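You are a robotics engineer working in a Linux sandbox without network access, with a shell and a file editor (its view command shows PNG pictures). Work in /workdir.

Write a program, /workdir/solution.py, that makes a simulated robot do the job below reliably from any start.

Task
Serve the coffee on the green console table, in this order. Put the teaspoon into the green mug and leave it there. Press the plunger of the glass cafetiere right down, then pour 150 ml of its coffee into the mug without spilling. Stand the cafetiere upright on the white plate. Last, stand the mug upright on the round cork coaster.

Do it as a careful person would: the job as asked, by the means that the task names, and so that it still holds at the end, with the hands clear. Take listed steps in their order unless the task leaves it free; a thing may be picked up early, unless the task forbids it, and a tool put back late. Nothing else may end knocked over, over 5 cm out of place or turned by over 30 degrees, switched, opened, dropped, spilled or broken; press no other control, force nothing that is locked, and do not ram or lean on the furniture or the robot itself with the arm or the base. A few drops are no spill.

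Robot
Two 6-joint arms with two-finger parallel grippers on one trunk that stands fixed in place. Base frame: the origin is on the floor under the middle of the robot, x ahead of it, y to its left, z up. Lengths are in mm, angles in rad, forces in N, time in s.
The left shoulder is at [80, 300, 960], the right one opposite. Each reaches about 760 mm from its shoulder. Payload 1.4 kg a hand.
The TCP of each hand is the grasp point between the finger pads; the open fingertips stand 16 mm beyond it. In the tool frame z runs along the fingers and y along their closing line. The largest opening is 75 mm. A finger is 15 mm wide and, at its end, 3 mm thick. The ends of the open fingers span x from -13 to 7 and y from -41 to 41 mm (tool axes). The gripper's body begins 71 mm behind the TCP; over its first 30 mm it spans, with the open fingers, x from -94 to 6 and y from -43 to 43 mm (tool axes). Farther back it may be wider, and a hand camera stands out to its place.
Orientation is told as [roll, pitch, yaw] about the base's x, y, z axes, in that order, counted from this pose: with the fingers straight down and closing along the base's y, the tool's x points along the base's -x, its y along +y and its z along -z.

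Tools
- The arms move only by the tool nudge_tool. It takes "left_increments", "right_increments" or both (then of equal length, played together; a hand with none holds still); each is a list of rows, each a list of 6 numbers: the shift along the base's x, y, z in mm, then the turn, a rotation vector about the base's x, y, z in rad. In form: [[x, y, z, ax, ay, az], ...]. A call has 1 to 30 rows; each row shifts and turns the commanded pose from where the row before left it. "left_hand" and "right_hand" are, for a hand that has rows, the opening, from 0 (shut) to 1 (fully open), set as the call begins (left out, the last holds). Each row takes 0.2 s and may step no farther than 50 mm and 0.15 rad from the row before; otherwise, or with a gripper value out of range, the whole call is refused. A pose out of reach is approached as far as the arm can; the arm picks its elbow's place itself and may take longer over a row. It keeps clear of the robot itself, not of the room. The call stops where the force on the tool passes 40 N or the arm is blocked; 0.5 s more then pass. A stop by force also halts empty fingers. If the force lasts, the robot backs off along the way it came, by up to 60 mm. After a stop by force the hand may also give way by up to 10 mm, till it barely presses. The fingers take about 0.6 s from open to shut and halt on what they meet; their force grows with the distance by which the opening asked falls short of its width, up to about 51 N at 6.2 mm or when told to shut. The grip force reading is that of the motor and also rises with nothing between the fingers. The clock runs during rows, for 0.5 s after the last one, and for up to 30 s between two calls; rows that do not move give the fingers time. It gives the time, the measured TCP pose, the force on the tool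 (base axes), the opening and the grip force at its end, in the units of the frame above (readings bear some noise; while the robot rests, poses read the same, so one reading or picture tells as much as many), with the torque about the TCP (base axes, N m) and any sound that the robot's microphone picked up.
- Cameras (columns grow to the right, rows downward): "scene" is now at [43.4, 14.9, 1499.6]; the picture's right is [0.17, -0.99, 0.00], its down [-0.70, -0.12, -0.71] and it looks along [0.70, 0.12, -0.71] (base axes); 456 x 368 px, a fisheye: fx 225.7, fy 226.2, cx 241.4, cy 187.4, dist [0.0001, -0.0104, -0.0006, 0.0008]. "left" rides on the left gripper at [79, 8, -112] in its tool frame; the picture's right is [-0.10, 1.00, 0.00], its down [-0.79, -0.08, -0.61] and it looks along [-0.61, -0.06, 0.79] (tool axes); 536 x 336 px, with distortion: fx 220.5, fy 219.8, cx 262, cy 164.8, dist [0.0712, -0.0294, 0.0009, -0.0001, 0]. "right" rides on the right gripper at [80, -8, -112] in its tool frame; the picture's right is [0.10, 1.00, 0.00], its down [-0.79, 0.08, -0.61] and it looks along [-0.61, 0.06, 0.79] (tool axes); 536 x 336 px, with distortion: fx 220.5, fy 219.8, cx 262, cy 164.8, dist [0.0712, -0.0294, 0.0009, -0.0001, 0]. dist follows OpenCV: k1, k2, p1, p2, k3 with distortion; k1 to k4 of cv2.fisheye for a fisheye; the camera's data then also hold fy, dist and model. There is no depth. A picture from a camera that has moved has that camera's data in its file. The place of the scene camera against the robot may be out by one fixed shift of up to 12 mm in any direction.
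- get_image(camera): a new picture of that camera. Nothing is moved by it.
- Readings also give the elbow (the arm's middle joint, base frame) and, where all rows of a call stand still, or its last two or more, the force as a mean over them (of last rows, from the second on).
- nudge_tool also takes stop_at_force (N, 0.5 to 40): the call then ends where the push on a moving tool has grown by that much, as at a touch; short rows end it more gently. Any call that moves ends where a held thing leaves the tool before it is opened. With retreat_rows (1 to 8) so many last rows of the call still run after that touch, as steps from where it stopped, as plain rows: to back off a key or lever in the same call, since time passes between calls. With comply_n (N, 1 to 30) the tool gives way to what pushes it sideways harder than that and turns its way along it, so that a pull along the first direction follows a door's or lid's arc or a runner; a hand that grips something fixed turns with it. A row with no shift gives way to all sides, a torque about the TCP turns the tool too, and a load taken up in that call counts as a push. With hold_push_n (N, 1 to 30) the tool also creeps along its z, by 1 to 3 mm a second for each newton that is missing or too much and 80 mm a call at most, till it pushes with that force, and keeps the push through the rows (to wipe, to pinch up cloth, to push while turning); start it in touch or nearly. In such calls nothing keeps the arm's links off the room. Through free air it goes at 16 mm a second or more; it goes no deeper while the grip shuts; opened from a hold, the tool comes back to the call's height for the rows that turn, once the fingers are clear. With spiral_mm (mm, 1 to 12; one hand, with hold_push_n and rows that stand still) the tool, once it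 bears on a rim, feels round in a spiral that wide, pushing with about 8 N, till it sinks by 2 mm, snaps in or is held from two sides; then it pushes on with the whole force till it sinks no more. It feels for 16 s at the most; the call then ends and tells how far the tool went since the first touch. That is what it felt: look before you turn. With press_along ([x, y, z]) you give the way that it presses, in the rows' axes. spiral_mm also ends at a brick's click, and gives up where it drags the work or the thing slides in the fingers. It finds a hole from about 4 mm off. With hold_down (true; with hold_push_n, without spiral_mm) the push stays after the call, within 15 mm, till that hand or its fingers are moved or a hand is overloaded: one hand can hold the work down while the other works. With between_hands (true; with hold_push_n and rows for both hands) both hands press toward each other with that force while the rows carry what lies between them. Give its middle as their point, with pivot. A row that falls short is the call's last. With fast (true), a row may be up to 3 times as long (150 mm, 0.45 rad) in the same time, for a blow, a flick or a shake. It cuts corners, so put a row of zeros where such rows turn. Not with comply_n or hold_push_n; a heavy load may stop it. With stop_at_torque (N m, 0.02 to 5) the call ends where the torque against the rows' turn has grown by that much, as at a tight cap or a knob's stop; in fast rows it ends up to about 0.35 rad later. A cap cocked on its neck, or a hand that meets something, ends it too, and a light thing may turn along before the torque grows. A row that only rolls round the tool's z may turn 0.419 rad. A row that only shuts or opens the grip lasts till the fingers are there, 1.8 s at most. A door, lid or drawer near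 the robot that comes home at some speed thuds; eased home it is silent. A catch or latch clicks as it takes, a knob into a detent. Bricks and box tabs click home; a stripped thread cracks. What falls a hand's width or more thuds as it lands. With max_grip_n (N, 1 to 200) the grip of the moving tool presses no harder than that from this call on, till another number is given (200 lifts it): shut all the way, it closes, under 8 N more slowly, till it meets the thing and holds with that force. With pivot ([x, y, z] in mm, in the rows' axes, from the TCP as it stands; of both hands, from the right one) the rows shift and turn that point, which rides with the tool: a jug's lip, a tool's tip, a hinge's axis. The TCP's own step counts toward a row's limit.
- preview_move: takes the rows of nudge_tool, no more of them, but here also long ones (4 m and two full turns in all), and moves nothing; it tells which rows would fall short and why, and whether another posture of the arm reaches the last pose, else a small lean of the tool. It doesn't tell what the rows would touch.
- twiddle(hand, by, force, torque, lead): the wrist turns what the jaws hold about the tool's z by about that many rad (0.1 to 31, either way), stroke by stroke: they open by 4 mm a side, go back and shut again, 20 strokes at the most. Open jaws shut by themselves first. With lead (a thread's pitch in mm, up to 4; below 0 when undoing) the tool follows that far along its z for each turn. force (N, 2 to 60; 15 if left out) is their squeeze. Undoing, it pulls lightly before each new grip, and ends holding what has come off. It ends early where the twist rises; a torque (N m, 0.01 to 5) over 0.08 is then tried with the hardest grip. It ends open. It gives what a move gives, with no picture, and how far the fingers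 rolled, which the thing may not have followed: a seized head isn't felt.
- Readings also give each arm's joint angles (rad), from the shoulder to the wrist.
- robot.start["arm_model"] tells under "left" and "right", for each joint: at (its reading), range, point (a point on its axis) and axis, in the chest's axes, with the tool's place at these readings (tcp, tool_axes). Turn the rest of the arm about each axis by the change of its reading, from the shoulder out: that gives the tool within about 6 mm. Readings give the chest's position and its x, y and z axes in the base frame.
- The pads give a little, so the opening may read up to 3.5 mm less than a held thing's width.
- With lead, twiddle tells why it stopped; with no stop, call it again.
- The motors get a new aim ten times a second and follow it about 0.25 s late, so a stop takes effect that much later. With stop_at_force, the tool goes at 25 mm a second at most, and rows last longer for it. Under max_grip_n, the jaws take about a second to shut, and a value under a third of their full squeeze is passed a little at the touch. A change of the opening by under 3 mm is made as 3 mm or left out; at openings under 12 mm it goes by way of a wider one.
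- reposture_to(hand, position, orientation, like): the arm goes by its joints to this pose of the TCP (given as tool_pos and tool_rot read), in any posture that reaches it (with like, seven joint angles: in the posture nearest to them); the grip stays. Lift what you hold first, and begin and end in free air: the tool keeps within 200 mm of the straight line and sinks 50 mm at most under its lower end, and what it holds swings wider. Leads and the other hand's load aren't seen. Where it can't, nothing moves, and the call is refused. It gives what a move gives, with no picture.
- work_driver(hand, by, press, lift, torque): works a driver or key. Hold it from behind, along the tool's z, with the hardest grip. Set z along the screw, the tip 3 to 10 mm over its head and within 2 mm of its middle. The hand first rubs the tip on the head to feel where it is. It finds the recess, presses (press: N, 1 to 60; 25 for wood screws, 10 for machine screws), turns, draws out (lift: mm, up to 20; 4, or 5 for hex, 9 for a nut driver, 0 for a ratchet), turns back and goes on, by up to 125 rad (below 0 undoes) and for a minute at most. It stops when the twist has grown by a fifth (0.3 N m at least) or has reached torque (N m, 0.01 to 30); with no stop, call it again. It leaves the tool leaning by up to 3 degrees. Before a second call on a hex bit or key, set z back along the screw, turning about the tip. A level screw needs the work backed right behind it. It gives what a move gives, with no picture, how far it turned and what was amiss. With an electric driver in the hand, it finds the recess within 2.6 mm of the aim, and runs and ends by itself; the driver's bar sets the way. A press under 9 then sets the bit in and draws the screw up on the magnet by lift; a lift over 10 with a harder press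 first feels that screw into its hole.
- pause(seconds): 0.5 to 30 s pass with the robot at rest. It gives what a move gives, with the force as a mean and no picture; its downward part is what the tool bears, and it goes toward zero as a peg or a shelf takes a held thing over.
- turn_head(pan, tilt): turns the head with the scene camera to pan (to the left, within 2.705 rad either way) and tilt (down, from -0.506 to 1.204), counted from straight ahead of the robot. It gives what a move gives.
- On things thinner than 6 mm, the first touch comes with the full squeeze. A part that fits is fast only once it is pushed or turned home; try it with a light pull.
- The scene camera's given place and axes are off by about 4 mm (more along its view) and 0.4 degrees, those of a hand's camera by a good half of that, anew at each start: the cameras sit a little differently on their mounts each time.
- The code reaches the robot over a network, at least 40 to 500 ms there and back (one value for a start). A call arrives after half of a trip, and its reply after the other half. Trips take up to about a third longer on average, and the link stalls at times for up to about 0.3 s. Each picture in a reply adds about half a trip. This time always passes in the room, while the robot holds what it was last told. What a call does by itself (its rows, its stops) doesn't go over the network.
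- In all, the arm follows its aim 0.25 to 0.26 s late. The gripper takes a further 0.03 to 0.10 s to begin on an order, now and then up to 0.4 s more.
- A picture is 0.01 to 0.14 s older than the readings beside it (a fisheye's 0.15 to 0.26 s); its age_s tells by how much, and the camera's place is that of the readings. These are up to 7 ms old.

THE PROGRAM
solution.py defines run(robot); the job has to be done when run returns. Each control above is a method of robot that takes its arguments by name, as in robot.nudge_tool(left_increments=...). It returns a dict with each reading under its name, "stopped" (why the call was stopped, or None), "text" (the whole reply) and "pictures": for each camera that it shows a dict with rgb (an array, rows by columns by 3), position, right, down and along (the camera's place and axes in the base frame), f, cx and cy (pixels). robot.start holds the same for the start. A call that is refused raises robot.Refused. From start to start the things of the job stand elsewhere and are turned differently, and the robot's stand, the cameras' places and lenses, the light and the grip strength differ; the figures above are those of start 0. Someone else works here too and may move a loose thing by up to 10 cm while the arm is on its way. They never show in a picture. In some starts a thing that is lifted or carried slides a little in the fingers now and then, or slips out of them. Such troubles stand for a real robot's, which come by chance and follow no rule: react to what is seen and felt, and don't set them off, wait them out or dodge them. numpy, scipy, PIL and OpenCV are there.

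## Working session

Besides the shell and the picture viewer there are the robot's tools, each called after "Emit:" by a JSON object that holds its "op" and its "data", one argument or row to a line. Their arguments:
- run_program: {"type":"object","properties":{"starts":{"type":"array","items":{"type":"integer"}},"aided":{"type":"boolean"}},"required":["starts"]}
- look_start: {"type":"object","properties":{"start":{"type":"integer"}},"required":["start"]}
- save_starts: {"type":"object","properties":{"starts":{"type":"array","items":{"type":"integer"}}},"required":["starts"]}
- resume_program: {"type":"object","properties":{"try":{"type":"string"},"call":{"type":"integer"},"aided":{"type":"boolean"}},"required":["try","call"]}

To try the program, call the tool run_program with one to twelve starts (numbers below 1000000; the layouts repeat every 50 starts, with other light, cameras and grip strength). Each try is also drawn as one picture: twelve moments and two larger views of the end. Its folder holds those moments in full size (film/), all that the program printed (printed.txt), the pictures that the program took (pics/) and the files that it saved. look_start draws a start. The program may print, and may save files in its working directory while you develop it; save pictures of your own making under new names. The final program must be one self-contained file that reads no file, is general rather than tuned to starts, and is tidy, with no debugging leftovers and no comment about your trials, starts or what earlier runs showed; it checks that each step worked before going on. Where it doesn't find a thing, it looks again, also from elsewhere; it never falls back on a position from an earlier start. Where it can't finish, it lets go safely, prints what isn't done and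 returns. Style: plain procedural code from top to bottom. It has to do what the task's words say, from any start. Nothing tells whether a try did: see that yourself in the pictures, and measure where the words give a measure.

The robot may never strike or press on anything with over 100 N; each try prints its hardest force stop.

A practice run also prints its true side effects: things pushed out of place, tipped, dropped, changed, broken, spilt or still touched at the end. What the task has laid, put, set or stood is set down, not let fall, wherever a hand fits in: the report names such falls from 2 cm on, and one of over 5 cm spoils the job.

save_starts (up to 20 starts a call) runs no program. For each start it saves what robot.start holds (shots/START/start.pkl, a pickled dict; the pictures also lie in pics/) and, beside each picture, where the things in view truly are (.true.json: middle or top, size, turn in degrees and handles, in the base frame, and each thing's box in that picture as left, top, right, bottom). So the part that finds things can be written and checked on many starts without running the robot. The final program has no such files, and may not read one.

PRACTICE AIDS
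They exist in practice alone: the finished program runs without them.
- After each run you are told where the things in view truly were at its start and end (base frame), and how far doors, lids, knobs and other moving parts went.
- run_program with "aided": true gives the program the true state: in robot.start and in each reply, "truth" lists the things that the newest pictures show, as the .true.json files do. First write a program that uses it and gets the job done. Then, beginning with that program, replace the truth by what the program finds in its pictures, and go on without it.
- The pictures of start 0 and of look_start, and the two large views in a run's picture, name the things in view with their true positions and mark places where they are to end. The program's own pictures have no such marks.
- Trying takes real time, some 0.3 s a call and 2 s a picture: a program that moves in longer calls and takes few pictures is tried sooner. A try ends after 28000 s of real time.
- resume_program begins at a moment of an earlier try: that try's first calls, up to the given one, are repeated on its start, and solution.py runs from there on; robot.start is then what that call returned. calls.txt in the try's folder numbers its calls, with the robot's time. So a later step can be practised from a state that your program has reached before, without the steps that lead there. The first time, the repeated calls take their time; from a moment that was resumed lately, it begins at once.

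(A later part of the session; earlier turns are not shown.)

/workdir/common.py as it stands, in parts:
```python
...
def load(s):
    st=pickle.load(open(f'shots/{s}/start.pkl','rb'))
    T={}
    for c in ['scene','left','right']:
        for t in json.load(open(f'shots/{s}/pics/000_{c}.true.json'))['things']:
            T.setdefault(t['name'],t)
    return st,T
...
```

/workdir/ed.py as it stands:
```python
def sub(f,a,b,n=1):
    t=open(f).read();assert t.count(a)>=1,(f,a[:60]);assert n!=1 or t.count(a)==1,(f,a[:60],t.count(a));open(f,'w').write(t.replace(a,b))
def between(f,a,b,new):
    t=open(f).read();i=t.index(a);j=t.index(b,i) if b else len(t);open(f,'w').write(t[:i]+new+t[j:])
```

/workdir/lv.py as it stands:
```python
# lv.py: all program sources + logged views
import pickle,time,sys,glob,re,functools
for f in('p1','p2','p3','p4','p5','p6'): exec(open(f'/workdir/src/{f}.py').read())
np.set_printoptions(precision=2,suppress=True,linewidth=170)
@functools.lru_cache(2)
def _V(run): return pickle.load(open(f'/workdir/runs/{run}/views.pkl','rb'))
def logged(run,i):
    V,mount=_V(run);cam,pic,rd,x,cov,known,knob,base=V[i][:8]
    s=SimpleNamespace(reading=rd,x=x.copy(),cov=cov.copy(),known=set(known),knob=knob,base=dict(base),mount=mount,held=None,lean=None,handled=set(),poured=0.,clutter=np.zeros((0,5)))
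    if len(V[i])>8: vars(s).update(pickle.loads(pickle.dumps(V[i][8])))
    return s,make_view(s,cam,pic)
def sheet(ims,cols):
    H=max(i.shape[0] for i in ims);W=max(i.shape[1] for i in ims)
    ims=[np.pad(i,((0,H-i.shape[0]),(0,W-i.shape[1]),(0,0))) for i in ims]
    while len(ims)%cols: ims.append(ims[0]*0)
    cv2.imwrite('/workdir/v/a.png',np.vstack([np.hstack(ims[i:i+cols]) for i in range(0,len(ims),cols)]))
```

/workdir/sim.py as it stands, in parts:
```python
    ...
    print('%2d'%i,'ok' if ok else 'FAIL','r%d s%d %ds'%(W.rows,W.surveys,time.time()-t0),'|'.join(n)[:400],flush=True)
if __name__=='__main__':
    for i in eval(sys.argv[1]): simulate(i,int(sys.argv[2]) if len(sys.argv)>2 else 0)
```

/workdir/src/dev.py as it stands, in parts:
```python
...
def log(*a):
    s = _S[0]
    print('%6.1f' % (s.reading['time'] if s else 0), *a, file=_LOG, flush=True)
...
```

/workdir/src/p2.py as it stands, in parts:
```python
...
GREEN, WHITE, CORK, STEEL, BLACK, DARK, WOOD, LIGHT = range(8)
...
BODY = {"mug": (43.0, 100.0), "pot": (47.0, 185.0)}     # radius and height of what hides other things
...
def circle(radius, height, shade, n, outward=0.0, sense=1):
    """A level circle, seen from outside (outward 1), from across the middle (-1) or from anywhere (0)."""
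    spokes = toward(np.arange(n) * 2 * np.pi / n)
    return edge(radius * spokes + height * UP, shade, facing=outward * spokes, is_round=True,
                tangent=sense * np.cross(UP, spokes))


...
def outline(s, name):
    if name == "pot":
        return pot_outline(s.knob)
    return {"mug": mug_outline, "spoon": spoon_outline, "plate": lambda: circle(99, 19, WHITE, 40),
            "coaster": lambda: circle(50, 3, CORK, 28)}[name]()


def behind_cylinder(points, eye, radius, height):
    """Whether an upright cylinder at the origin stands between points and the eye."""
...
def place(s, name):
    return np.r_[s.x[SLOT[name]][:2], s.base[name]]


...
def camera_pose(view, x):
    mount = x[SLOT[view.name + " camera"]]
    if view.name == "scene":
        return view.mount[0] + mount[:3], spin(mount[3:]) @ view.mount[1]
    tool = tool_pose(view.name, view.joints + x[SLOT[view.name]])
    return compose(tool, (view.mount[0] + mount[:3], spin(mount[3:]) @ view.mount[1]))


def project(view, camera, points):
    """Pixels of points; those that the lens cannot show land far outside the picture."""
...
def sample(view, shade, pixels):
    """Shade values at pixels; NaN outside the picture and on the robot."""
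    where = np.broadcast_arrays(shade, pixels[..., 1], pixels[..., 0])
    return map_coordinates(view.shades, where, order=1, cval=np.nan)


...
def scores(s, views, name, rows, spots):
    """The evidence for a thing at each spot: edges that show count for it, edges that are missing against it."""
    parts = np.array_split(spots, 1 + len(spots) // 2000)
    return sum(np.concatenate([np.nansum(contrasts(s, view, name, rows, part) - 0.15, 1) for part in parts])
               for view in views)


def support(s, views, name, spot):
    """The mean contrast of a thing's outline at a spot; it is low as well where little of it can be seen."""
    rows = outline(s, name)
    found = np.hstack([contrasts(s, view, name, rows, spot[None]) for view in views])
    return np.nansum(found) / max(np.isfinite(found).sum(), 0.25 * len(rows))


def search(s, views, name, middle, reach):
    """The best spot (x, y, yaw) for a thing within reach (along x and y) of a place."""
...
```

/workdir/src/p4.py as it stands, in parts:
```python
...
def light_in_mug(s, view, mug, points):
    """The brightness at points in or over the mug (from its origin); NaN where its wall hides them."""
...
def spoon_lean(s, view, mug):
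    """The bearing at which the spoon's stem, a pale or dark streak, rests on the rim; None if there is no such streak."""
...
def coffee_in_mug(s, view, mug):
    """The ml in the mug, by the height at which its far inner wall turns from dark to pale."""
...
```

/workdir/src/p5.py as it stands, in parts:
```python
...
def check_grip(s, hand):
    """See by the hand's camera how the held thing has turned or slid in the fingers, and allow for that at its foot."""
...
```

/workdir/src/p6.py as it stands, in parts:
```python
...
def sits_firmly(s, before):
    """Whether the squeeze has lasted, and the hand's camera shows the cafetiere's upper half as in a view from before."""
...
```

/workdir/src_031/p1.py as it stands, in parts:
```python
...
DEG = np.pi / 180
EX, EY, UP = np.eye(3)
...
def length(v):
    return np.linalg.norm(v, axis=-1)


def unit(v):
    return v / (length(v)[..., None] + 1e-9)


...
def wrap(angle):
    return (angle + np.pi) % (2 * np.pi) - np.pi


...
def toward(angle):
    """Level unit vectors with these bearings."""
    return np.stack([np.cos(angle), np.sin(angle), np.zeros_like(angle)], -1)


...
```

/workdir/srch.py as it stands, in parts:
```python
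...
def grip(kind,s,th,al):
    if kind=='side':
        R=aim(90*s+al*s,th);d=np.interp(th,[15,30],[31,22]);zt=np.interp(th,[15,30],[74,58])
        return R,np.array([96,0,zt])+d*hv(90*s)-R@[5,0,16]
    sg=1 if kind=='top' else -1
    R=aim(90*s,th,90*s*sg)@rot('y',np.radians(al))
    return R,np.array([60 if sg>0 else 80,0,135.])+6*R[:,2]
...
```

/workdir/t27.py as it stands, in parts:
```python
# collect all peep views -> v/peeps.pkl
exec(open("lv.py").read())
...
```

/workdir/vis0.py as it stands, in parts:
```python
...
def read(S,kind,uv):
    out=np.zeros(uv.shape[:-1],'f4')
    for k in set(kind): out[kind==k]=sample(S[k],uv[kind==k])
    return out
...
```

```bash
cd /workdir; export OMP_NUM_THREADS=1 OPENBLAS_NUM_THREADS=1; cat > t28.py <<'E'
exec(open("lv.py").read())
P=pickle.load(open('v/peeps.pkl','rb'))
def crop(o,txt,sc=1.5):
    run,n,lab,s,v,mug=o; c=project(v,camera_pose(v,s.x),mug+95*UP).astype(int)
    im=np.pad(v.picture['rgb'][:,:,::-1],((90,90),(90,90),(0,0)))[c[1]+5:c[1]+175,c[0]+5:c[0]+175]
    im=cv2.resize(im,None,fx=sc,fy=sc,interpolation=cv2.INTER_CUBIC);cv2.putText(im,run[1:3]+'_'+run[9:]+' %d '%n+txt,(2,12),0,.42,(0,255,255),1);return im
def old(s,view,mug):
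    leans, skews = np.arange(-180, 180, 3) * DEG, np.arange(-60, 61, 12) * DEG
    top, foot = (38 * toward(leans) + 103 * UP)[:, None, None], (-26 * toward(leans[:, None] + skews) + 10 * UP)[:, :, None]
    points = foot + (top - foot) * np.linspace(0.5, 1.17, 24)[:, None]
    across = np.cross(unit(top - foot), unit(camera_pose(view, s.x)[0] - mug - points))
    light = np.stack([light_in_mug(s, view, mug, points + d * unit(across)) for d in (-7.5, -2, 0, 2, 7.5)])
    stem, beside = light[1:4].mean(0), light[[0, 4]]
    streak = np.clip(np.maximum(stem - beside.max(0), beside.min(0) - stem), -0.1, 0.3) * length(across)
    score = np.nan_to_num(streak).mean(2).max(1)
    return score.max(),leans[np.argmax(score)]
if __name__=='__main__':
    R=sorted([(old(*o[3:]),i) for i,o in enumerate(P)])
    print(np.array([r[0][0] for r in R]))
    sheet([crop(P[i],'%.2f'%r[0]) for r,i in R[:24]],6)
E
python t28.py
```

```text
[0.03 0.04 0.04 0.05 0.05 0.05 0.05 0.05 0.06 0.07 0.07 0.07 0.11 0.12 0.13 0.13 0.13 0.13 0.13 0.14 0.14 0.15 0.16 0.16 0.18 0.19 0.19 0.19 0.2  0.2  0.22 0.22 0.23
 0.23 0.23 0.23 0.24 0.24 0.25 0.25 0.25 0.25 0.25 0.25 0.25 0.25 0.25 0.25 0.26 0.26 0.26 0.26 0.26 0.26 0.26 0.26 0.27 0.27 0.27 0.27 0.27 0.27 0.27 0.27 0.27 0.27
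 0.27 0.27 0.27 0.27 0.27 0.27 0.27 0.27 0.27 0.27 0.28 0.28 0.28 0.28 0.28 0.28 0.28 0.28 0.28 0.29 0.29 0.29 0.29]
```

View /workdir/v/a.png

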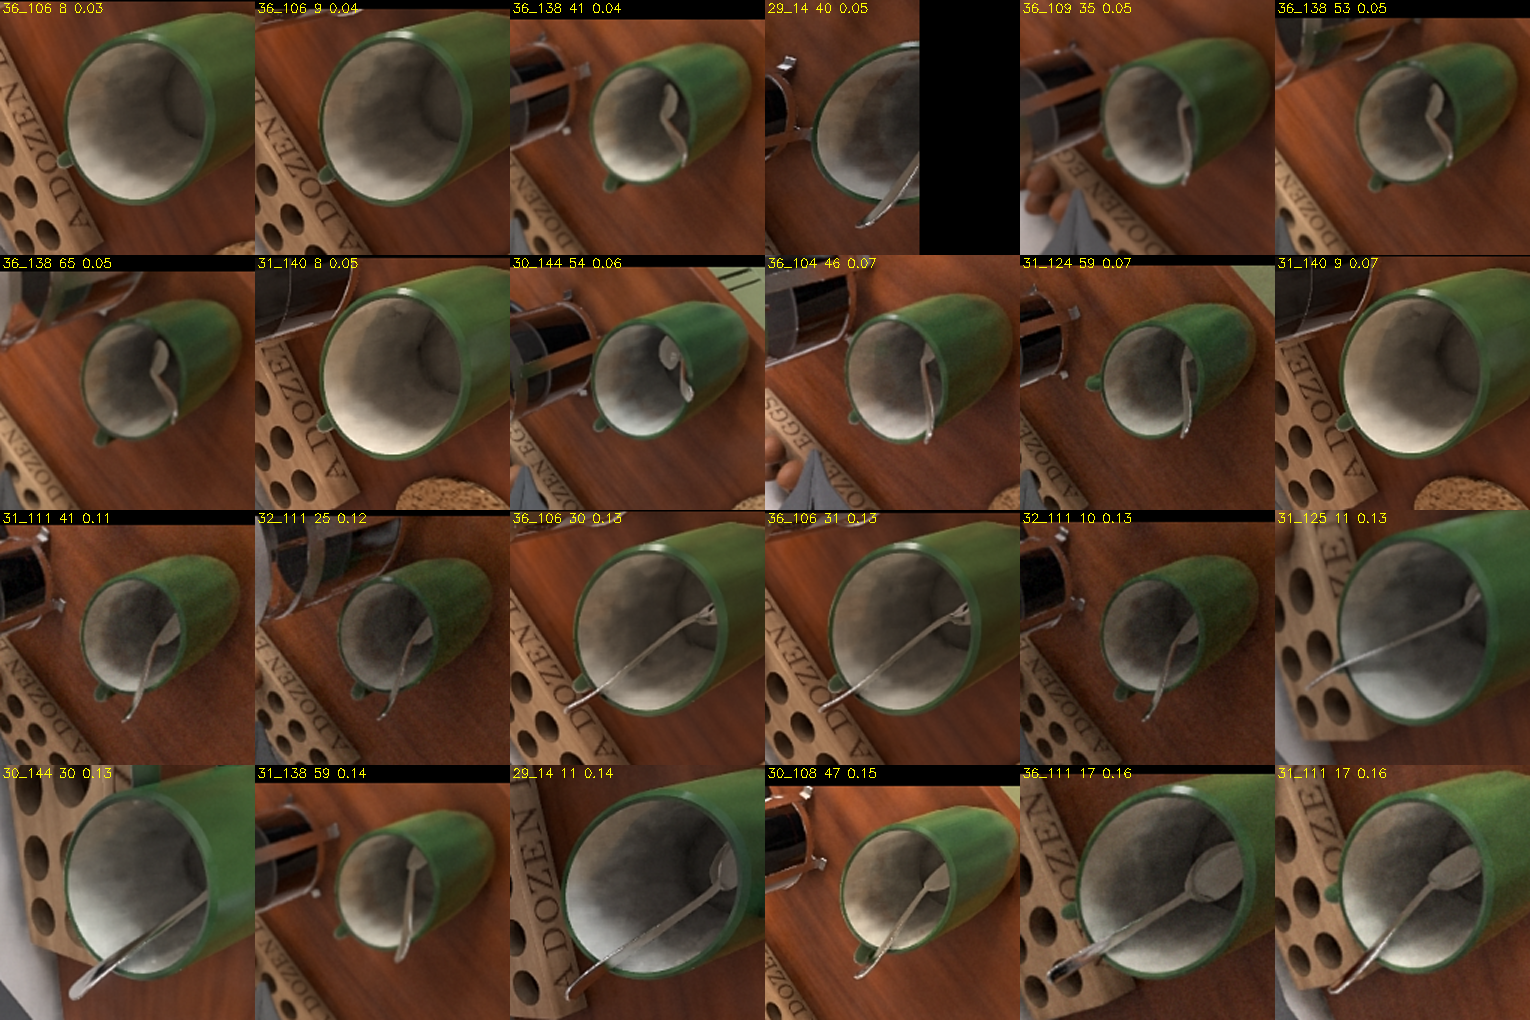

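```bash
cd /workdir; export OMP_NUM_THREADS=1 OPENBLAS_NUM_THREADS=1; cat > t29.py <<'E'
exec(open("t28.py").read().split("if __name__")[0])
def detail(s,view,mug):
    grid=np.arange(-36,36.1,1.0); pts=np.stack(np.broadcast_arrays(grid,grid[:,None],99.9),-1)
    light=light_in_mug(s,view,mug,pts); light[length(pts[...,:2])>36]=np.nan
    ridge=0
    out=[]
    for k in (2,3,4):
        r=np.nan_to_num(np.fmax(np.abs(2*light-np.roll(light,k,0)-np.roll(light,-k,0)),np.abs(2*light-np.roll(light,k,1)-np.roll(light,-k,1))))
        out.append(np.sort(r.ravel())[-120:].mean())
    return out
R=sorted([(detail(*o[3:])[1],i,detail(*o[3:])) for i,o in enumerate(P)])
for r in R[:14]: print(P[r[1]][:3],np.array(r[2]))
print(np.array([r[0] for r in R]))
E
python t29.py
```

```text
('029_start14', 40, 'None') [0.32 0.38 0.48]
('036_start106', 8, 'None') [0.21 0.6  0.85]
('036_start106', 9, 'None') [0.22 0.64 0.97]
('031_start138', 59, '84') [0.34 0.68 0.92]
('031_start140', 8, 'None') [0.26 0.72 1.  ]
('031_start140', 9, 'None') [0.26 0.73 1.02]
('036_start138', 53, 'None') [0.41 0.74 0.97]
('036_start138', 65, 'None') [0.43 0.74 0.97]
('036_start109', 35, 'None') [0.29 0.77 1.12]
('036_start138', 41, 'None') [0.41 0.77 1.01]
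('030_start102', 59, '-6') [0.39 0.78 1.02]
('030_start144', 54, 'None') [0.54 0.84 1.  ]
('031_start133', 41, '-12') [0.48 0.86 1.17]
('029_start0', 34, '42') [0.44 0.88 1.23]
[0.38 0.6  0.64 0.68 0.72 0.73 0.74 0.74 0.77 0.77 0.78 0.84 0.86 0.88 0.89 0.9  0.91 0.94 0.94 0.96 0.96 0.96 0.97 0.98 0.99 0.99 1.   1.   1.04 1.05 1.05 1.05 1.05
 1.06 1.08 1.08 1.08 1.08 1.09 1.09 1.09 1.09 1.1  1.11 1.11 1.11 1.12 1.12 1.12 1.13 1.13 1.13 1.14 1.14 1.15 1.16 1.16 1.16 1.17 1.19 1.19 1.21 1.21 1.21 1.22 1.22
 1.23 1.23 1.27 1.27 1.27 1.28 1.28 1.28 1.29 1.3  1.31 1.31 1.31 1.31 1.32 1.33 1.33 1.34 1.36 1.37 1.43 1.44 1.68]
```

```bash
cd /workdir; export OMP_NUM_THREADS=1 OPENBLAS_NUM_THREADS=1; cat > t29.py <<'E'
exec(open("t28.py").read().split("if __name__")[0])
def detail(s,view,mug,k=3,R=35):
    grid=np.arange(-44,44.1,1.0); pts=np.stack(np.broadcast_arrays(grid,grid[:,None],99.9),-1)
    light=sample(view, LIGHT, project(view, camera_pose(view,s.x), mug + pts)); raw=light.copy(); light[length(pts[...,:2])>R]=np.nan
    r=np.nan_to_num(np.fmax(np.abs(2*light-np.roll(light,k,0)-np.roll(light,-k,0)),np.abs(2*light-np.roll(light,k,1)-np.roll(light,-k,1))))
    return np.sort(r.ravel())[-100:].mean(),r,raw
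R=sorted([(detail(*o[3:])[0],i) for i,o in enumerate(P)])
ims=[]
for r,i in R[:18]:
    d,m,raw=detail(*P[i][3:]); im=np.hstack([np.nan_to_num((raw+2)*100),m*400]).clip(0,255).astype('u1'); im=cv2.cvtColor(cv2.resize(im,None,fx=2,fy=2),cv2.COLOR_GRAY2BGR)
    cv2.putText(im,'%s %d %.2f'%(P[i][0][1:],P[i][1],d),(2,12),0,.42,(0,255,255),1); ims.append(im)
sheet(ims,4)
print(np.array([r[0] for r in R]))
E
python t29.py
```

```text
[0.3  0.31 0.35 0.37 0.4  0.46 0.6  0.66 0.68 0.7  0.71 0.71 0.74 0.74 0.74 0.75 0.8  0.81 0.81 0.82 0.84 0.88 0.89 0.92 0.93 0.95 0.97 0.97 0.98 0.98 0.98 0.99 1.
 1.   1.   1.   1.01 1.01 1.02 1.02 1.03 1.03 1.04 1.05 1.06 1.06 1.06 1.07 1.07 1.08 1.08 1.08 1.08 1.08 1.1  1.1  1.1  1.1  1.11 1.12 1.12 1.12 1.13 1.13 1.14 1.15
 1.16 1.17 1.17 1.18 1.2  1.21 1.22 1.23 1.25 1.25 1.28 1.29 1.29 1.29 1.3  1.31 1.31 1.32 1.33 1.35 1.37 1.42 1.71]
```

View /workdir/v/a.png

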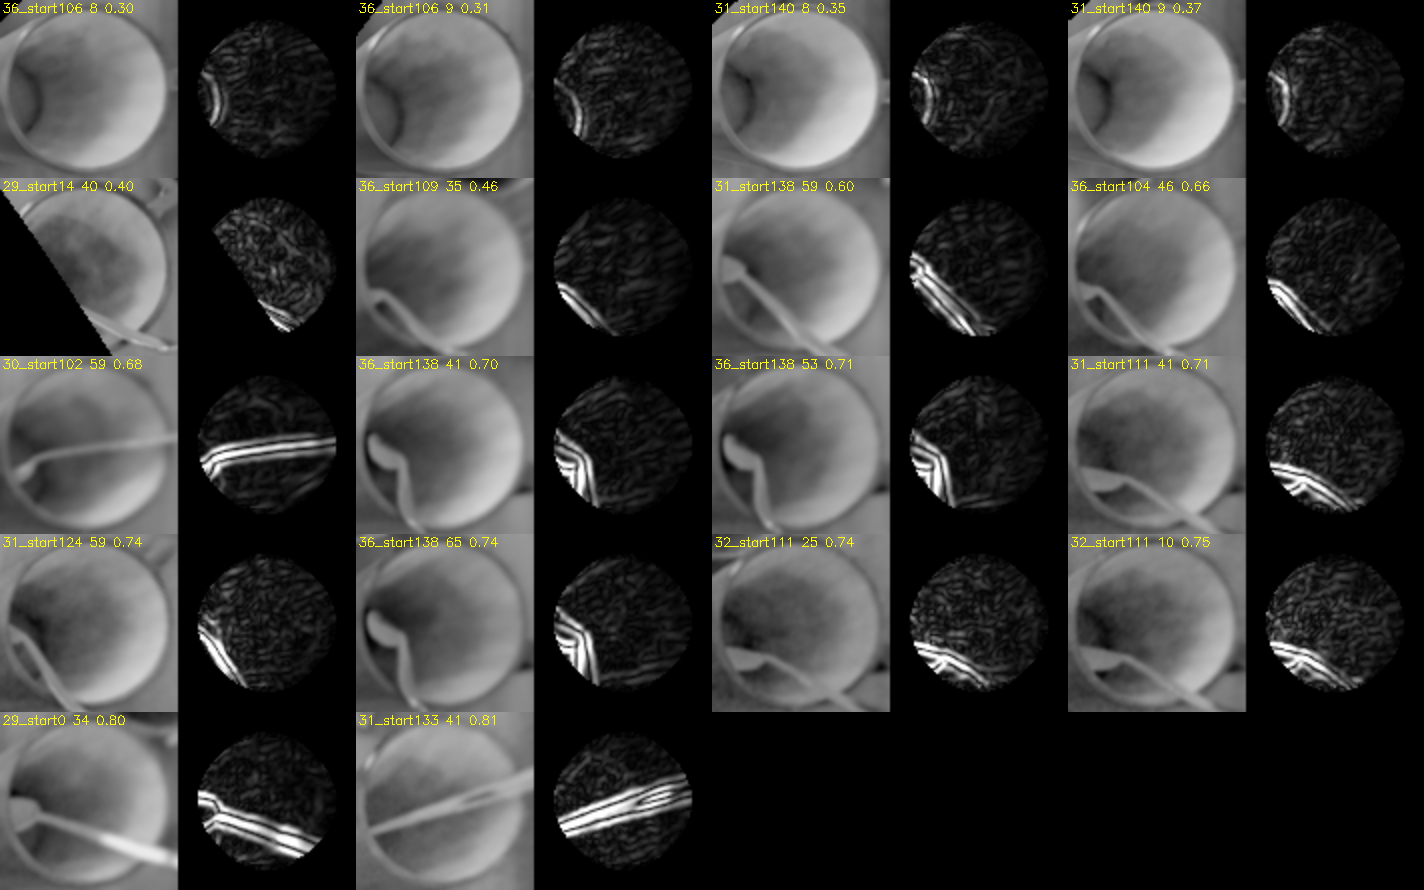

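```bash
cd /workdir; export OMP_NUM_THREADS=1 OPENBLAS_NUM_THREADS=1; cat > t29.py <<'E'
exec(open("t28.py").read().split("if __name__")[0])
def new(s,view,mug):
    camera=camera_pose(view,s.x)
    def shade(which,points): return sample(view,which,project(view,camera,mug+100*UP+points))
    leans=np.arange(-180,180,3)*DEG
    points=np.arange(2,34,1.5)[:,None,None]*toward(leans)
    steps=3*toward(np.arange(4)*np.pi/4)[:,None,None]
    ridge=np.nan_to_num(2*shade(LIGHT,points)-shade(LIGHT,points+steps)-shade(LIGHT,points-steps)).max(0)
    pres=np.sort(ridge.ravel())[-30:].mean()
    green=shade(GREEN,np.array([40,41,42.])[:,None,None]*toward(leans)).mean(0)
    gap=np.nan_to_num(np.nanmedian(green)-green)
    near=np.max([np.roll(ridge[-3:].mean(0),k) for k in range(-6,7)],0)
    sc=gap*np.minimum(near,.4)
    return pres,leans[np.argmax(sc)],sc.max()
R=sorted([(new(*o[3:]),old(*o[3:]),i) for i,o in enumerate(P)])
print(np.array([r[0][0] for r in R]))
bad=[r for r in R if abs(wrap(r[0][1]-r[1][1]))>12*DEG]
print(len(bad))
ims=[]
for n,o,i in bad[:24]:
    run,k,lab,s,v,mug=P[i]; rgb=v.picture['rgb']; v.picture['rgb']=rgb=rgb.copy()
    for a,col in((n[1],(0,255,255)),(o[1],(255,0,255))):
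        cv2.circle(rgb,tuple(project(v,camera_pose(v,s.x),mug+100*UP+41*toward(a)).astype(int)),5,col,1)
    ims.append(crop(P[i],'%.2f %.2f'%(n[0],n[2])))
sheet(ims,6)
E
python t29.py
```

```text
[0.2  0.21 0.24 0.25 0.45 0.69 0.72 0.77 0.78 0.8  0.8  0.8  0.81 0.85 0.85 0.86 0.86 0.88 0.89 0.89 0.92 0.93 0.98 1.01 1.02 1.02 1.05 1.06 1.09 1.11 1.12 1.12 1.13
 1.13 1.14 1.15 1.15 1.15 1.16 1.16 1.17 1.19 1.2  1.2  1.22 1.22 1.22 1.23 1.23 1.23 1.23 1.24 1.24 1.25 1.25 1.27 1.28 1.29 1.29 1.3  1.31 1.31 1.32 1.34 1.34 1.34
 1.36 1.37 1.37 1.37 1.38 1.39 1.39 1.42 1.45 1.45 1.49 1.5  1.5  1.51 1.53 1.61 1.61 1.62 1.66 1.73 1.75 2.01 2.37]
16
```

View /workdir/v/a.png

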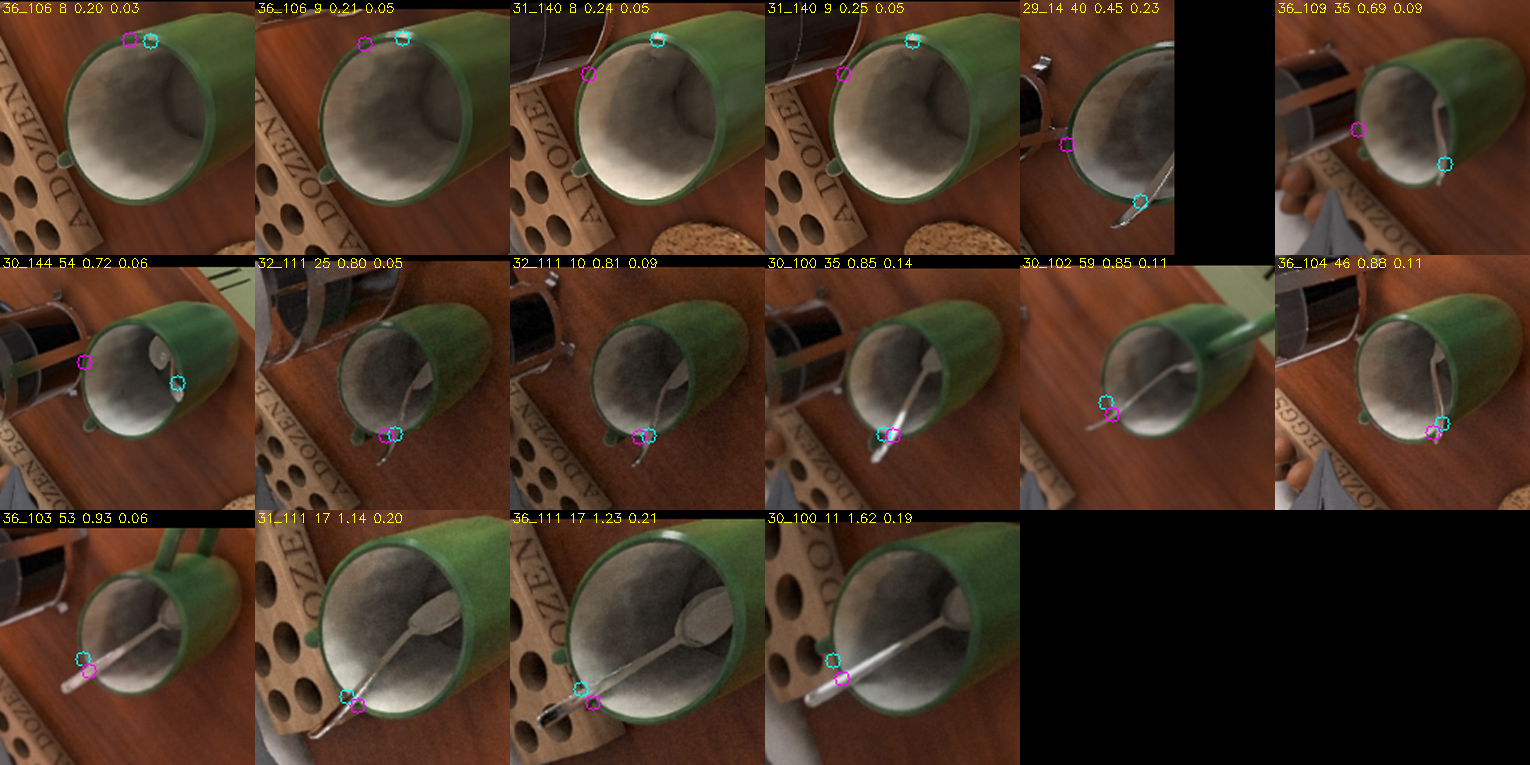

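```bash
cd /workdir; export OMP_NUM_THREADS=1 OPENBLAS_NUM_THREADS=1; python - <<'E'
t=open('t29.py').read()
a=t.index("    green=shade"); b=t.index("    return pres")
t=t[:a]+'''    green=np.nan_to_num(shade(GREEN,np.array([39.5,41,42.5])[:,None,None]*toward(leans)).max(0))
    gap=(np.roll(green,6)+np.roll(green,-6))/2-green
    near=np.max([np.roll(np.minimum(ridge[-3:].mean(0),.5),k)*(1-abs(k)/14) for k in range(-8,9)],0)
    sc=(gap+.1)*near
'''+t[b:]
open('t29.py','w').write(t)
E
python t29.py | tail -1
```

```text
49
```

View /workdir/v/a.png

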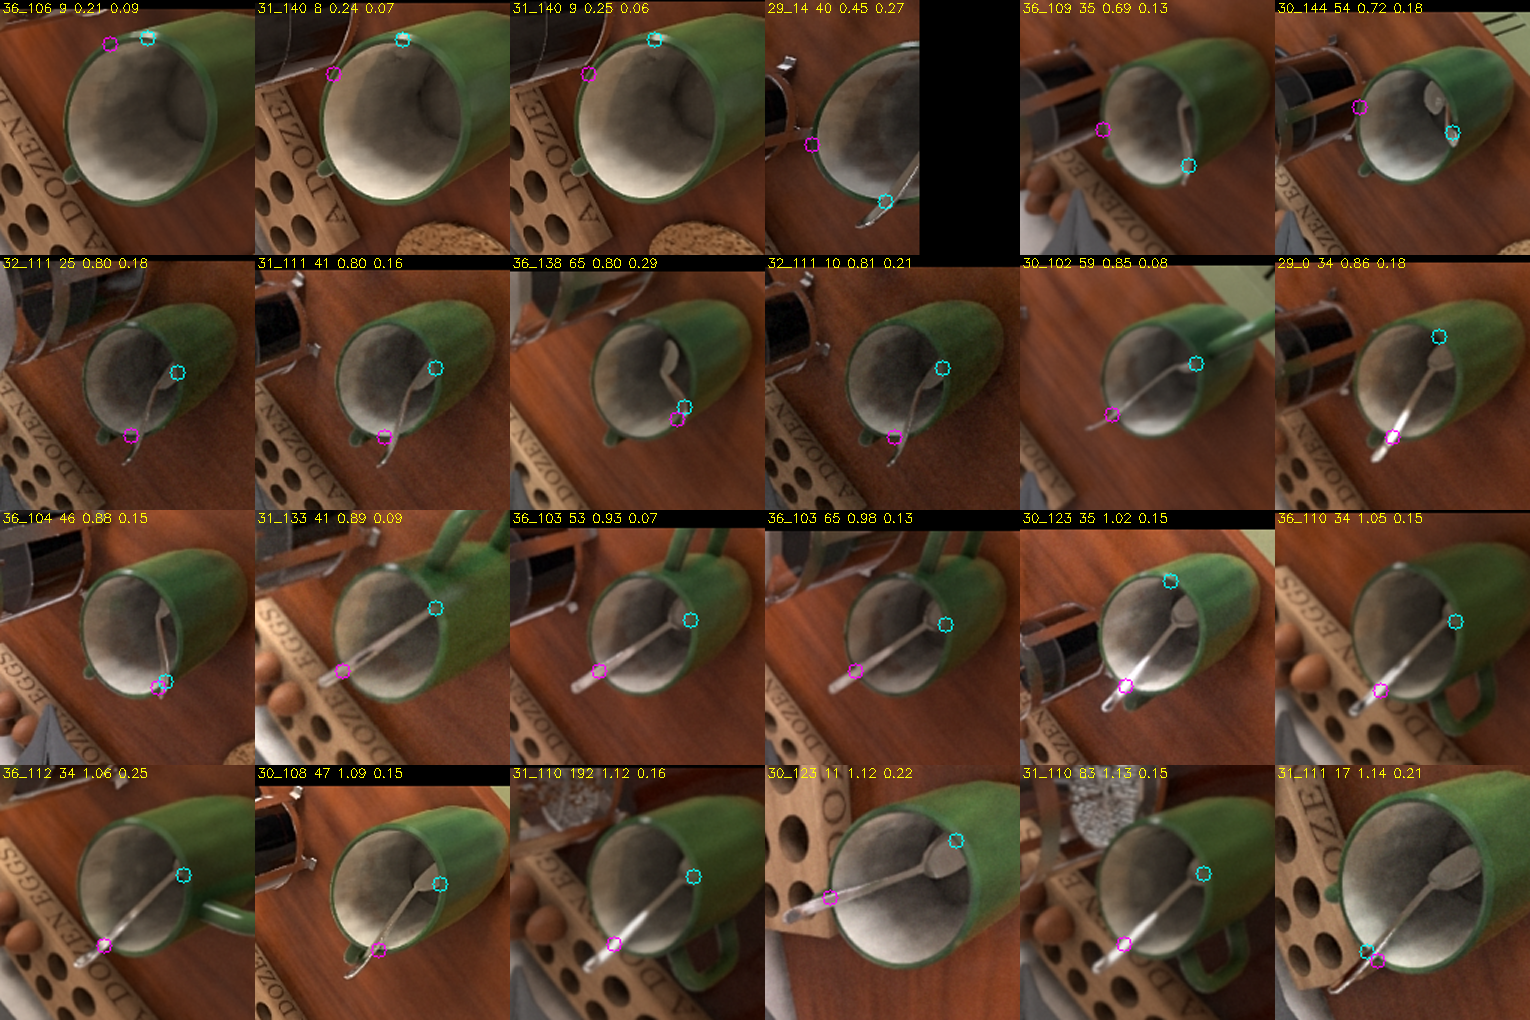

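```bash
cd /workdir; export OMP_NUM_THREADS=1 OPENBLAS_NUM_THREADS=1; python - <<'E'
t=open('t29.py').read()
a=t.index("    green=np.nan"); b=t.index("    return pres")
t=t[:a]+'''    green=shade(GREEN,np.array([40,41,42.])[:,None,None]*toward(leans)).mean(0)
    gap=np.nan_to_num(np.nanmedian(green)-green)
    near=np.max([np.roll(np.minimum(ridge[-3:].mean(0),.4),k)*(1-abs(k)/12) for k in range(-7,8)],0)
    sc=gap*near
'''+t[b:]
t=t.replace("print(len(bad))","print(len(bad),[int(wrap(r[0][1]-r[1][1])/DEG) for r in R if r[1][0]>.12])")
open('t29.py','w').write(t)
E
python t29.py | tail -1
```

```text
14 [12, 6, 2, 6, 0, -5, 6, -2, 6, 5, -9, 2, -2, 2, -9, 0, 6, -2, 2, 2, -12, 2, 0, 0, -6, 0, 0, 2, 0, -2, 0, 6, 0, -2, -5, 0, 0, 0, 0, 2, -2, 2, -2, 0, -3, 0, -2, 0, -2, 2, -2, -2, 0, 0, 0, 2, 6, -2, 0, -2, 2, -2, 0, -2, 2, 2, 0, 0, -6, 0, 0, 2, -2, -2, -2]
```

```bash
cd /workdir; export OMP_NUM_THREADS=1 OPENBLAS_NUM_THREADS=1; cat > e3.py <<'E'
from ed import *
between('src/p4.py','def spoon_lean(','def coffee_in_mug(','''def spoon_lean(s, view, mug):
    """The bearing at which the spoon's stem covers the green rim; None if no pale streak crosses the mug's opening."""
    camera, leans = camera_pose(view, s.x), np.arange(-180, 180, 3) * DEG

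    def on_rings(shade, radii, shift=0.0):
        return sample(view, shade, project(view, camera, mug + 100 * UP + radii[:, None, None] * toward(leans) + shift))

    radii, steps = np.arange(2, 34, 1.5), 3 * toward(np.arange(4) * np.pi / 4)[:, None, None]
    streak = np.nan_to_num(2 * on_rings(LIGHT, radii) - on_rings(LIGHT, radii, steps) - on_rings(LIGHT, radii, -steps)).max(0)
    if np.sort(streak.ravel())[-30:].mean() < 0.42:
        return None
    green, by_rim = on_rings(GREEN, np.arange(40.0, 43.0)).mean(0), np.minimum(streak[-3:].mean(0), 0.4)
    by_rim = np.max([np.roll(by_rim, k) * (1 - abs(k) / 12) for k in range(-7, 8)], 0)
    return leans[np.argmax(np.nan_to_num(np.nanmedian(green) - green) * by_rim)]


''')
E
PYTHONPATH=/workdir python e3.py; grep -n -A3 "def coffee_in_mug" src/p4.py | head; cat > t30.py <<'E'
exec(open("lv.py").read())
def mk(m):
    def h(s, name, points, eye):
        hidden = np.zeros(points.shape[:-1], bool)
        for other in BODY:
            if other != name and other in s.known:
                hidden |= behind_cylinder(points - place(s, other), eye - place(s, other), BODY[other][0]+m, BODY[other][1]+m)
        return hidden
    return h
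rows=[]
for f in sorted(glob.glob('runs/03[016]*/snap_[1-5].pkl')):
    s=SimpleNamespace(**pickle.load(open(f,'rb')))
    n=int(f[-5]); 
    if not (n==1 or s.lean is not None and s.knob>300 or '036_start106' in f): continue
    s.known.discard('spoon'); o=[]
    for m in (0,8):
        hidden_by_others=mk(m)
        spot=search(s,s.views,'spoon',(540,0),(220,540)); rw=outline(s,'spoon')
        o.append('%.2f sc%5.1f %s'%(support(s,s.views,'spoon',spot),scores(s,s.views,'spoon',rw,spot[None])[0],spot[:2].round()))
    print('T' if s.lean is None else 'F',f[5:17],n,' | '.join(o),flush=True)
E
time python t30.py | sort
```

```text
243:def coffee_in_mug(s, view, mug):
244-    """The ml in the mug, by the height at which its far inner wall turns from dark to pale."""
245-    heights = np.arange(MUG_FLOOR - 4, 85, 0.5)
246-    spokes = toward(bearing(mug - camera_pose(view, s.x)[0]) + np.linspace(-45, 45, 31) * DEG)
F 030_start100 2 0.23 sc  7.6 [450. 465.] | 0.23 sc  7.6 [450. 465.]
F 030_start102 4 0.30 sc 10.1 [ 425. -523.] | 0.30 sc 10.2 [ 425. -522.]
F 030_start108 2 0.36 sc  9.1 [ 362. -328.] | 0.36 sc  9.1 [ 362. -328.]
F 030_start114 4 0.27 sc  6.3 [732. -72.] | 0.25 sc  7.6 [ 427. -433.]
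F 030_start119 4 0.60 sc 14.0 [610. -15.] | 0.55 sc  6.3 [610. -17.]
F 030_start123 2 0.24 sc  5.5 [ 412. -518.] | 0.23 sc  6.3 [ 417. -497.]
F 030_start144 5 0.27 sc  7.5 [ 427. -532.] | 0.27 sc  7.5 [ 427. -532.]
F 031_start105 3 0.33 sc  6.9 [ 412. -448.] | 0.27 sc  8.7 [ 412. -397.]
F 031_start110 2 0.25 sc  7.6 [ 512. -367.] | 0.25 sc  7.6 [ 512. -367.]
F 031_start111 3 0.35 sc  8.0 [ 377. -427.] | 0.37 sc 10.2 [ 377. -337.]
F 031_start113 3 0.30 sc  6.7 [ 367. -457.] | 0.30 sc  6.7 [ 367. -457.]
F 031_start124 3 0.21 sc  6.7 [ 627. -380.] | 0.24 sc  6.9 [ 427. -442.]
F 031_start125 2 0.32 sc  9.0 [700.  -3.] | 0.25 sc  7.0 [ 420. -527.]
F 031_start133 3 0.24 sc  7.5 [367. 335.] | 0.24 sc  7.5 [367. 335.]
F 031_start138 4 0.32 sc  7.8 [680.  10.] | 0.28 sc  8.6 [ 417. -507.]
F 031_start140 3 0.30 sc  7.7 [668. 143.] | 0.35 sc  9.0 [ 367. -420.]
F 031_start141 4 0.22 sc  7.5 [435. 468.] | 0.22 sc  7.5 [435. 468.]
F 036_start101 3 0.38 sc  9.3 [ 362. -290.] | 0.23 sc  7.0 [ 577. -393.]
F 036_start103 2 0.37 sc  7.0 [648.  38.] | 0.25 sc  4.6 [560. -38.]
F 036_start104 3 0.35 sc  9.9 [ 402. -398.] | 0.35 sc  9.9 [ 402. -398.]
F 036_start107 2 0.21 sc  4.9 [ 625. -352.] | 0.21 sc  5.4 [ 625. -352.]
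F 036_start109 2 0.37 sc  8.6 [ 367. -378.] | 0.37 sc  8.6 [ 367. -378.]
F 036_start110 2 0.22 sc  5.7 [ 517. -355.] | 0.23 sc  7.2 [ 442. -445.]
F 036_start111 3 0.32 sc 12.3 [662. -42.] | 0.35 sc  9.1 [ 377. -342.]
F 036_start112 2 0.37 sc 12.1 [608. -82.] | 0.22 sc  5.6 [ 627. -310.]
F 036_start126 3 0.30 sc  9.9 [ 367. -280.] | 0.30 sc  9.9 [ 367. -280.]
F 036_start138 2 0.26 sc  6.8 [ 417. -448.] | 0.26 sc  6.8 [ 417. -448.]
F 036_start143 4 0.28 sc  8.7 [ 415. -500.] | 0.28 sc  8.7 [ 415. -500.]
T 030_start100 1 0.68 sc 63.6 [430.  93.] | 0.68 sc 63.6 [430.  93.]
T 030_start102 1 0.58 sc 51.1 [527. -62.] | 0.58 sc 51.1 [527. -62.]
T 030_start108 1 0.54 sc 46.5 [425. 295.] | 0.54 sc 46.5 [425. 295.]
T 030_start114 1 0.59 sc 52.7 [487. -18.] | 0.59 sc 52.7 [487. -18.]
T 030_start119 1 0.55 sc 48.4 [478. -25.] | 0.55 sc 48.4 [478. -25.]
T 030_start123 1 0.60 sc 53.5 [507. 225.] | 0.60 sc 53.5 [507. 225.]
T 030_start143 1 0.58 sc 31.7 [642.  70.] | 0.59 sc 29.2 [643.  67.]
T 030_start144 1 0.71 sc 61.4 [592. 200.] | 0.71 sc 61.4 [592. 200.]
T 031_start105 1 0.60 sc 53.5 [457.  98.] | 0.60 sc 53.5 [457.  98.]
T 031_start110 1 0.40 sc 28.7 [340. 108.] | 0.41 sc 28.7 [340. 108.]
T 031_start111 1 0.63 sc 57.2 [467.  30.] | 0.63 sc 57.2 [467.  30.]
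T 031_start113 1 0.57 sc 50.2 [460. -27.] | 0.57 sc 50.2 [460. -27.]
T 031_start124 1 0.59 sc 52.5 [517.  52.] | 0.59 sc 52.5 [517.  52.]
T 031_start125 1 0.57 sc 50.6 [510.  37.] | 0.57 sc 50.6 [510.  37.]
T 031_start126 1 0.58 sc 51.4 [450.  27.] | 0.58 sc 51.4 [450.  27.]
T 031_start133 1 0.62 sc 56.0 [440.  45.] | 0.62 sc 56.0 [440.  45.]
T 031_start138 1 0.56 sc 48.7 [472.  45.] | 0.56 sc 48.7 [472.  45.]
T 031_start140 1 0.56 sc 49.1 [450. 147.] | 0.56 sc 49.1 [450. 147.]
T 031_start141 1 0.56 sc 49.7 [515.  35.] | 0.56 sc 49.7 [515.  35.]
T 031_start143 1 0.56 sc 30.3 [643.  67.] | 0.57 sc 28.2 [643.  67.]
T 036_start101 1 0.65 sc 59.4 [445.  -5.] | 0.65 sc 59.4 [445.  -5.]
T 036_start103 1 0.66 sc 60.6 [468. 160.] | 0.66 sc 60.6 [468. 160.]
T 036_start104 1 0.54 sc 47.4 [448. -30.] | 0.54 sc 47.4 [448. -30.]
T 036_start106 1 0.64 sc 59.3 [408. 103.] | 0.64 sc 59.3 [408. 103.]
T 036_start106 2 0.60 sc 54.6 [418.  77.] | 0.60 sc 54.6 [418.  77.]
T 036_start106 3 0.63 sc 57.8 [418.  77.] | 0.63 sc 57.8 [418.  77.]
T 036_start106 4 0.65 sc 60.5 [418. 295.] | 0.65 sc 60.5 [418. 295.]
T 036_start106 5 0.53 sc 12.8 [637. -57.] | 0.59 sc 10.7 [637. -57.]
T 036_start107 1 0.50 sc 41.5 [485.  55.] | 0.50 sc 41.5 [485.  55.]
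T 036_start109 1 0.69 sc 64.3 [433. 163.] | 0.69 sc 64.3 [433. 163.]
T 036_start110 1 0.43 sc 32.0 [340. 108.] | 0.43 sc 31.9 [340. 108.]
T 036_start111 1 0.63 sc 57.2 [467.  30.] | 0.63 sc 57.2 [467.  30.]
T 036_start112 1 0.65 sc 59.4 [427. -62.] | 0.65 sc 59.4 [427. -62.]
T 036_start126 1 0.60 sc 54.0 [450.  27.] | 0.60 sc 54.0 [450.  27.]
T 036_start138 1 0.58 sc 52.0 [475.  45.] | 0.58 sc 52.0 [475.  45.]
T 036_start143 1 0.57 sc 31.6 [643.  67.] | 0.60 sc 30.7 [642.  70.]
real	2m7.208s
user	2m0.543s
sys	0m2.427s
```

```bash
cd /workdir; export OMP_NUM_THREADS=1 OPENBLAS_NUM_THREADS=1; cat > t31.py <<'E'
exec(open("lv.py").read())
_mt=cv2.matchTemplate; last=[0]
def mt(a,b,m):
    r=_mt(a,b,m); last[0]=(r.max(),np.array(np.unravel_index(np.argmax(r),r.shape))-14); return r
cv2.matchTemplate=mt
M=[]
for f in sorted(glob.glob('runs/03[016]*/log.txt')):
    run=f.split('/')[1]; L=open(f).read().split('\n'); before=None
    for i,l in enumerate(L):
        if 'set_down left' in l and ' pic ' in L[i+1]:
            s,v=logged(run,int(L[i+1].split()[2])); take=lambda s,c:v
            g=s.arm['left'].planned[0]; 
            check_grip(s,'left'); M.append((run,*(s.arm['left'].grip[0]-g)))
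        if run[:3]=='036':
            if '-> peep True' in l and 'pic' in L[i+1] and 'right' in L[i+1]: before=logged(run,int(L[i+1].split()[2]))[1]
            if 'LIKE' in l: print(run,'at mug',l.split('LIKE')[1])
            if 'has_moved plate' in l and '->' not in l:
                s,v=logged(run,int(L[i+3].split()[2])); take=lambda s,c:v; s.regrips=0
                sits_firmly(s,before); print(run,'   at plate %.2f'%last[0][0],last[0][1])
A=np.array([m[1:] for m in M]); print(np.sort(A[:,2]).round(0)); print(np.sort(length(A[:,:2])).round(0))
E
time python t31.py
```

```text
036_start101 at mug  0.92 [-4  5]
036_start101    at plate 0.55 [-7  2]
036_start103 at mug  0.30 [-14  10]
036_start103 at mug  0.94 [-4  4]
036_start103    at plate 0.61 [-11   1]
036_start104 at mug  0.82 [-3  3]
036_start104    at plate 0.44 [-12  -1]
036_start107 at mug  0.86 [-4  2]
036_start107    at plate 0.40 [-9 -4]
036_start109 at mug  0.92 [-8 -2]
036_start109    at plate 0.56 [-12  -8]
036_start110 at mug  0.83 [-5  1]
036_start110 at mug  0.85 [-4  3]
036_start110    at plate 0.51 [-5  4]
036_start111 at mug  0.64 [-10  -6]
036_start111    at plate 0.28 [-14  -3]
036_start112 at mug  0.89 [-5  2]
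036_start112    at plate 0.43 [-7  1]
036_start126 at mug  0.09 [  9 -14]
036_start126 at mug  0.86 [-5  2]
036_start126    at plate 0.63 [-5  2]
036_start138 at mug  0.25 [-7 14]
036_start138 at mug  0.15 [14 14]
036_start138 at mug  0.89 [-4  2]
036_start138    at plate 0.47 [-12  -6]
036_start143 at mug  0.89 [-2  4]
036_start143    at plate 0.52 [-1  5]
[-9. -8. -6. -6. -6. -6. -5. -5. -4. -4. -4. -4. -3. -3. -3. -3. -3. -3. -3. -3. -3. -3. -2. -2. -2. -2. -2. -2. -2. -2. -2. -1. -1. -1. -1. -1. -1. -1. -1. -1. -1. -1.
 -1. -1. -0. -0. -0. -0. -0. -0.  0.  0.  0.  0.  0.  0.  0.  1.  1.  1.  1.  1.  1.  1.  1.  1.  1.  1.  1.  2.  2.  3.  4.  4.  4.  5. 15.]
[ 2.  2.  2.  2.  3.  3.  3.  3.  3.  3.  4.  4.  4.  4.  4.  4.  4.  4.  4.  4.  4.  4.  4.  4.  4.  5.  5.  5.  5.  5.  5.  5.  5.  5.  5.  5.  5.  5.  6.  6.  6.  6.
  6.  6.  6.  6.  6.  7.  7.  7.  7.  7.  7.  7.  7.  7.  7.  8.  8.  8.  8.  9.  9.  9. 10. 10. 10. 10. 11. 11. 11. 12. 12. 13. 14. 17. 18.]
real	0m24.912s
user	0m22.377s
sys	0m1.519s
```

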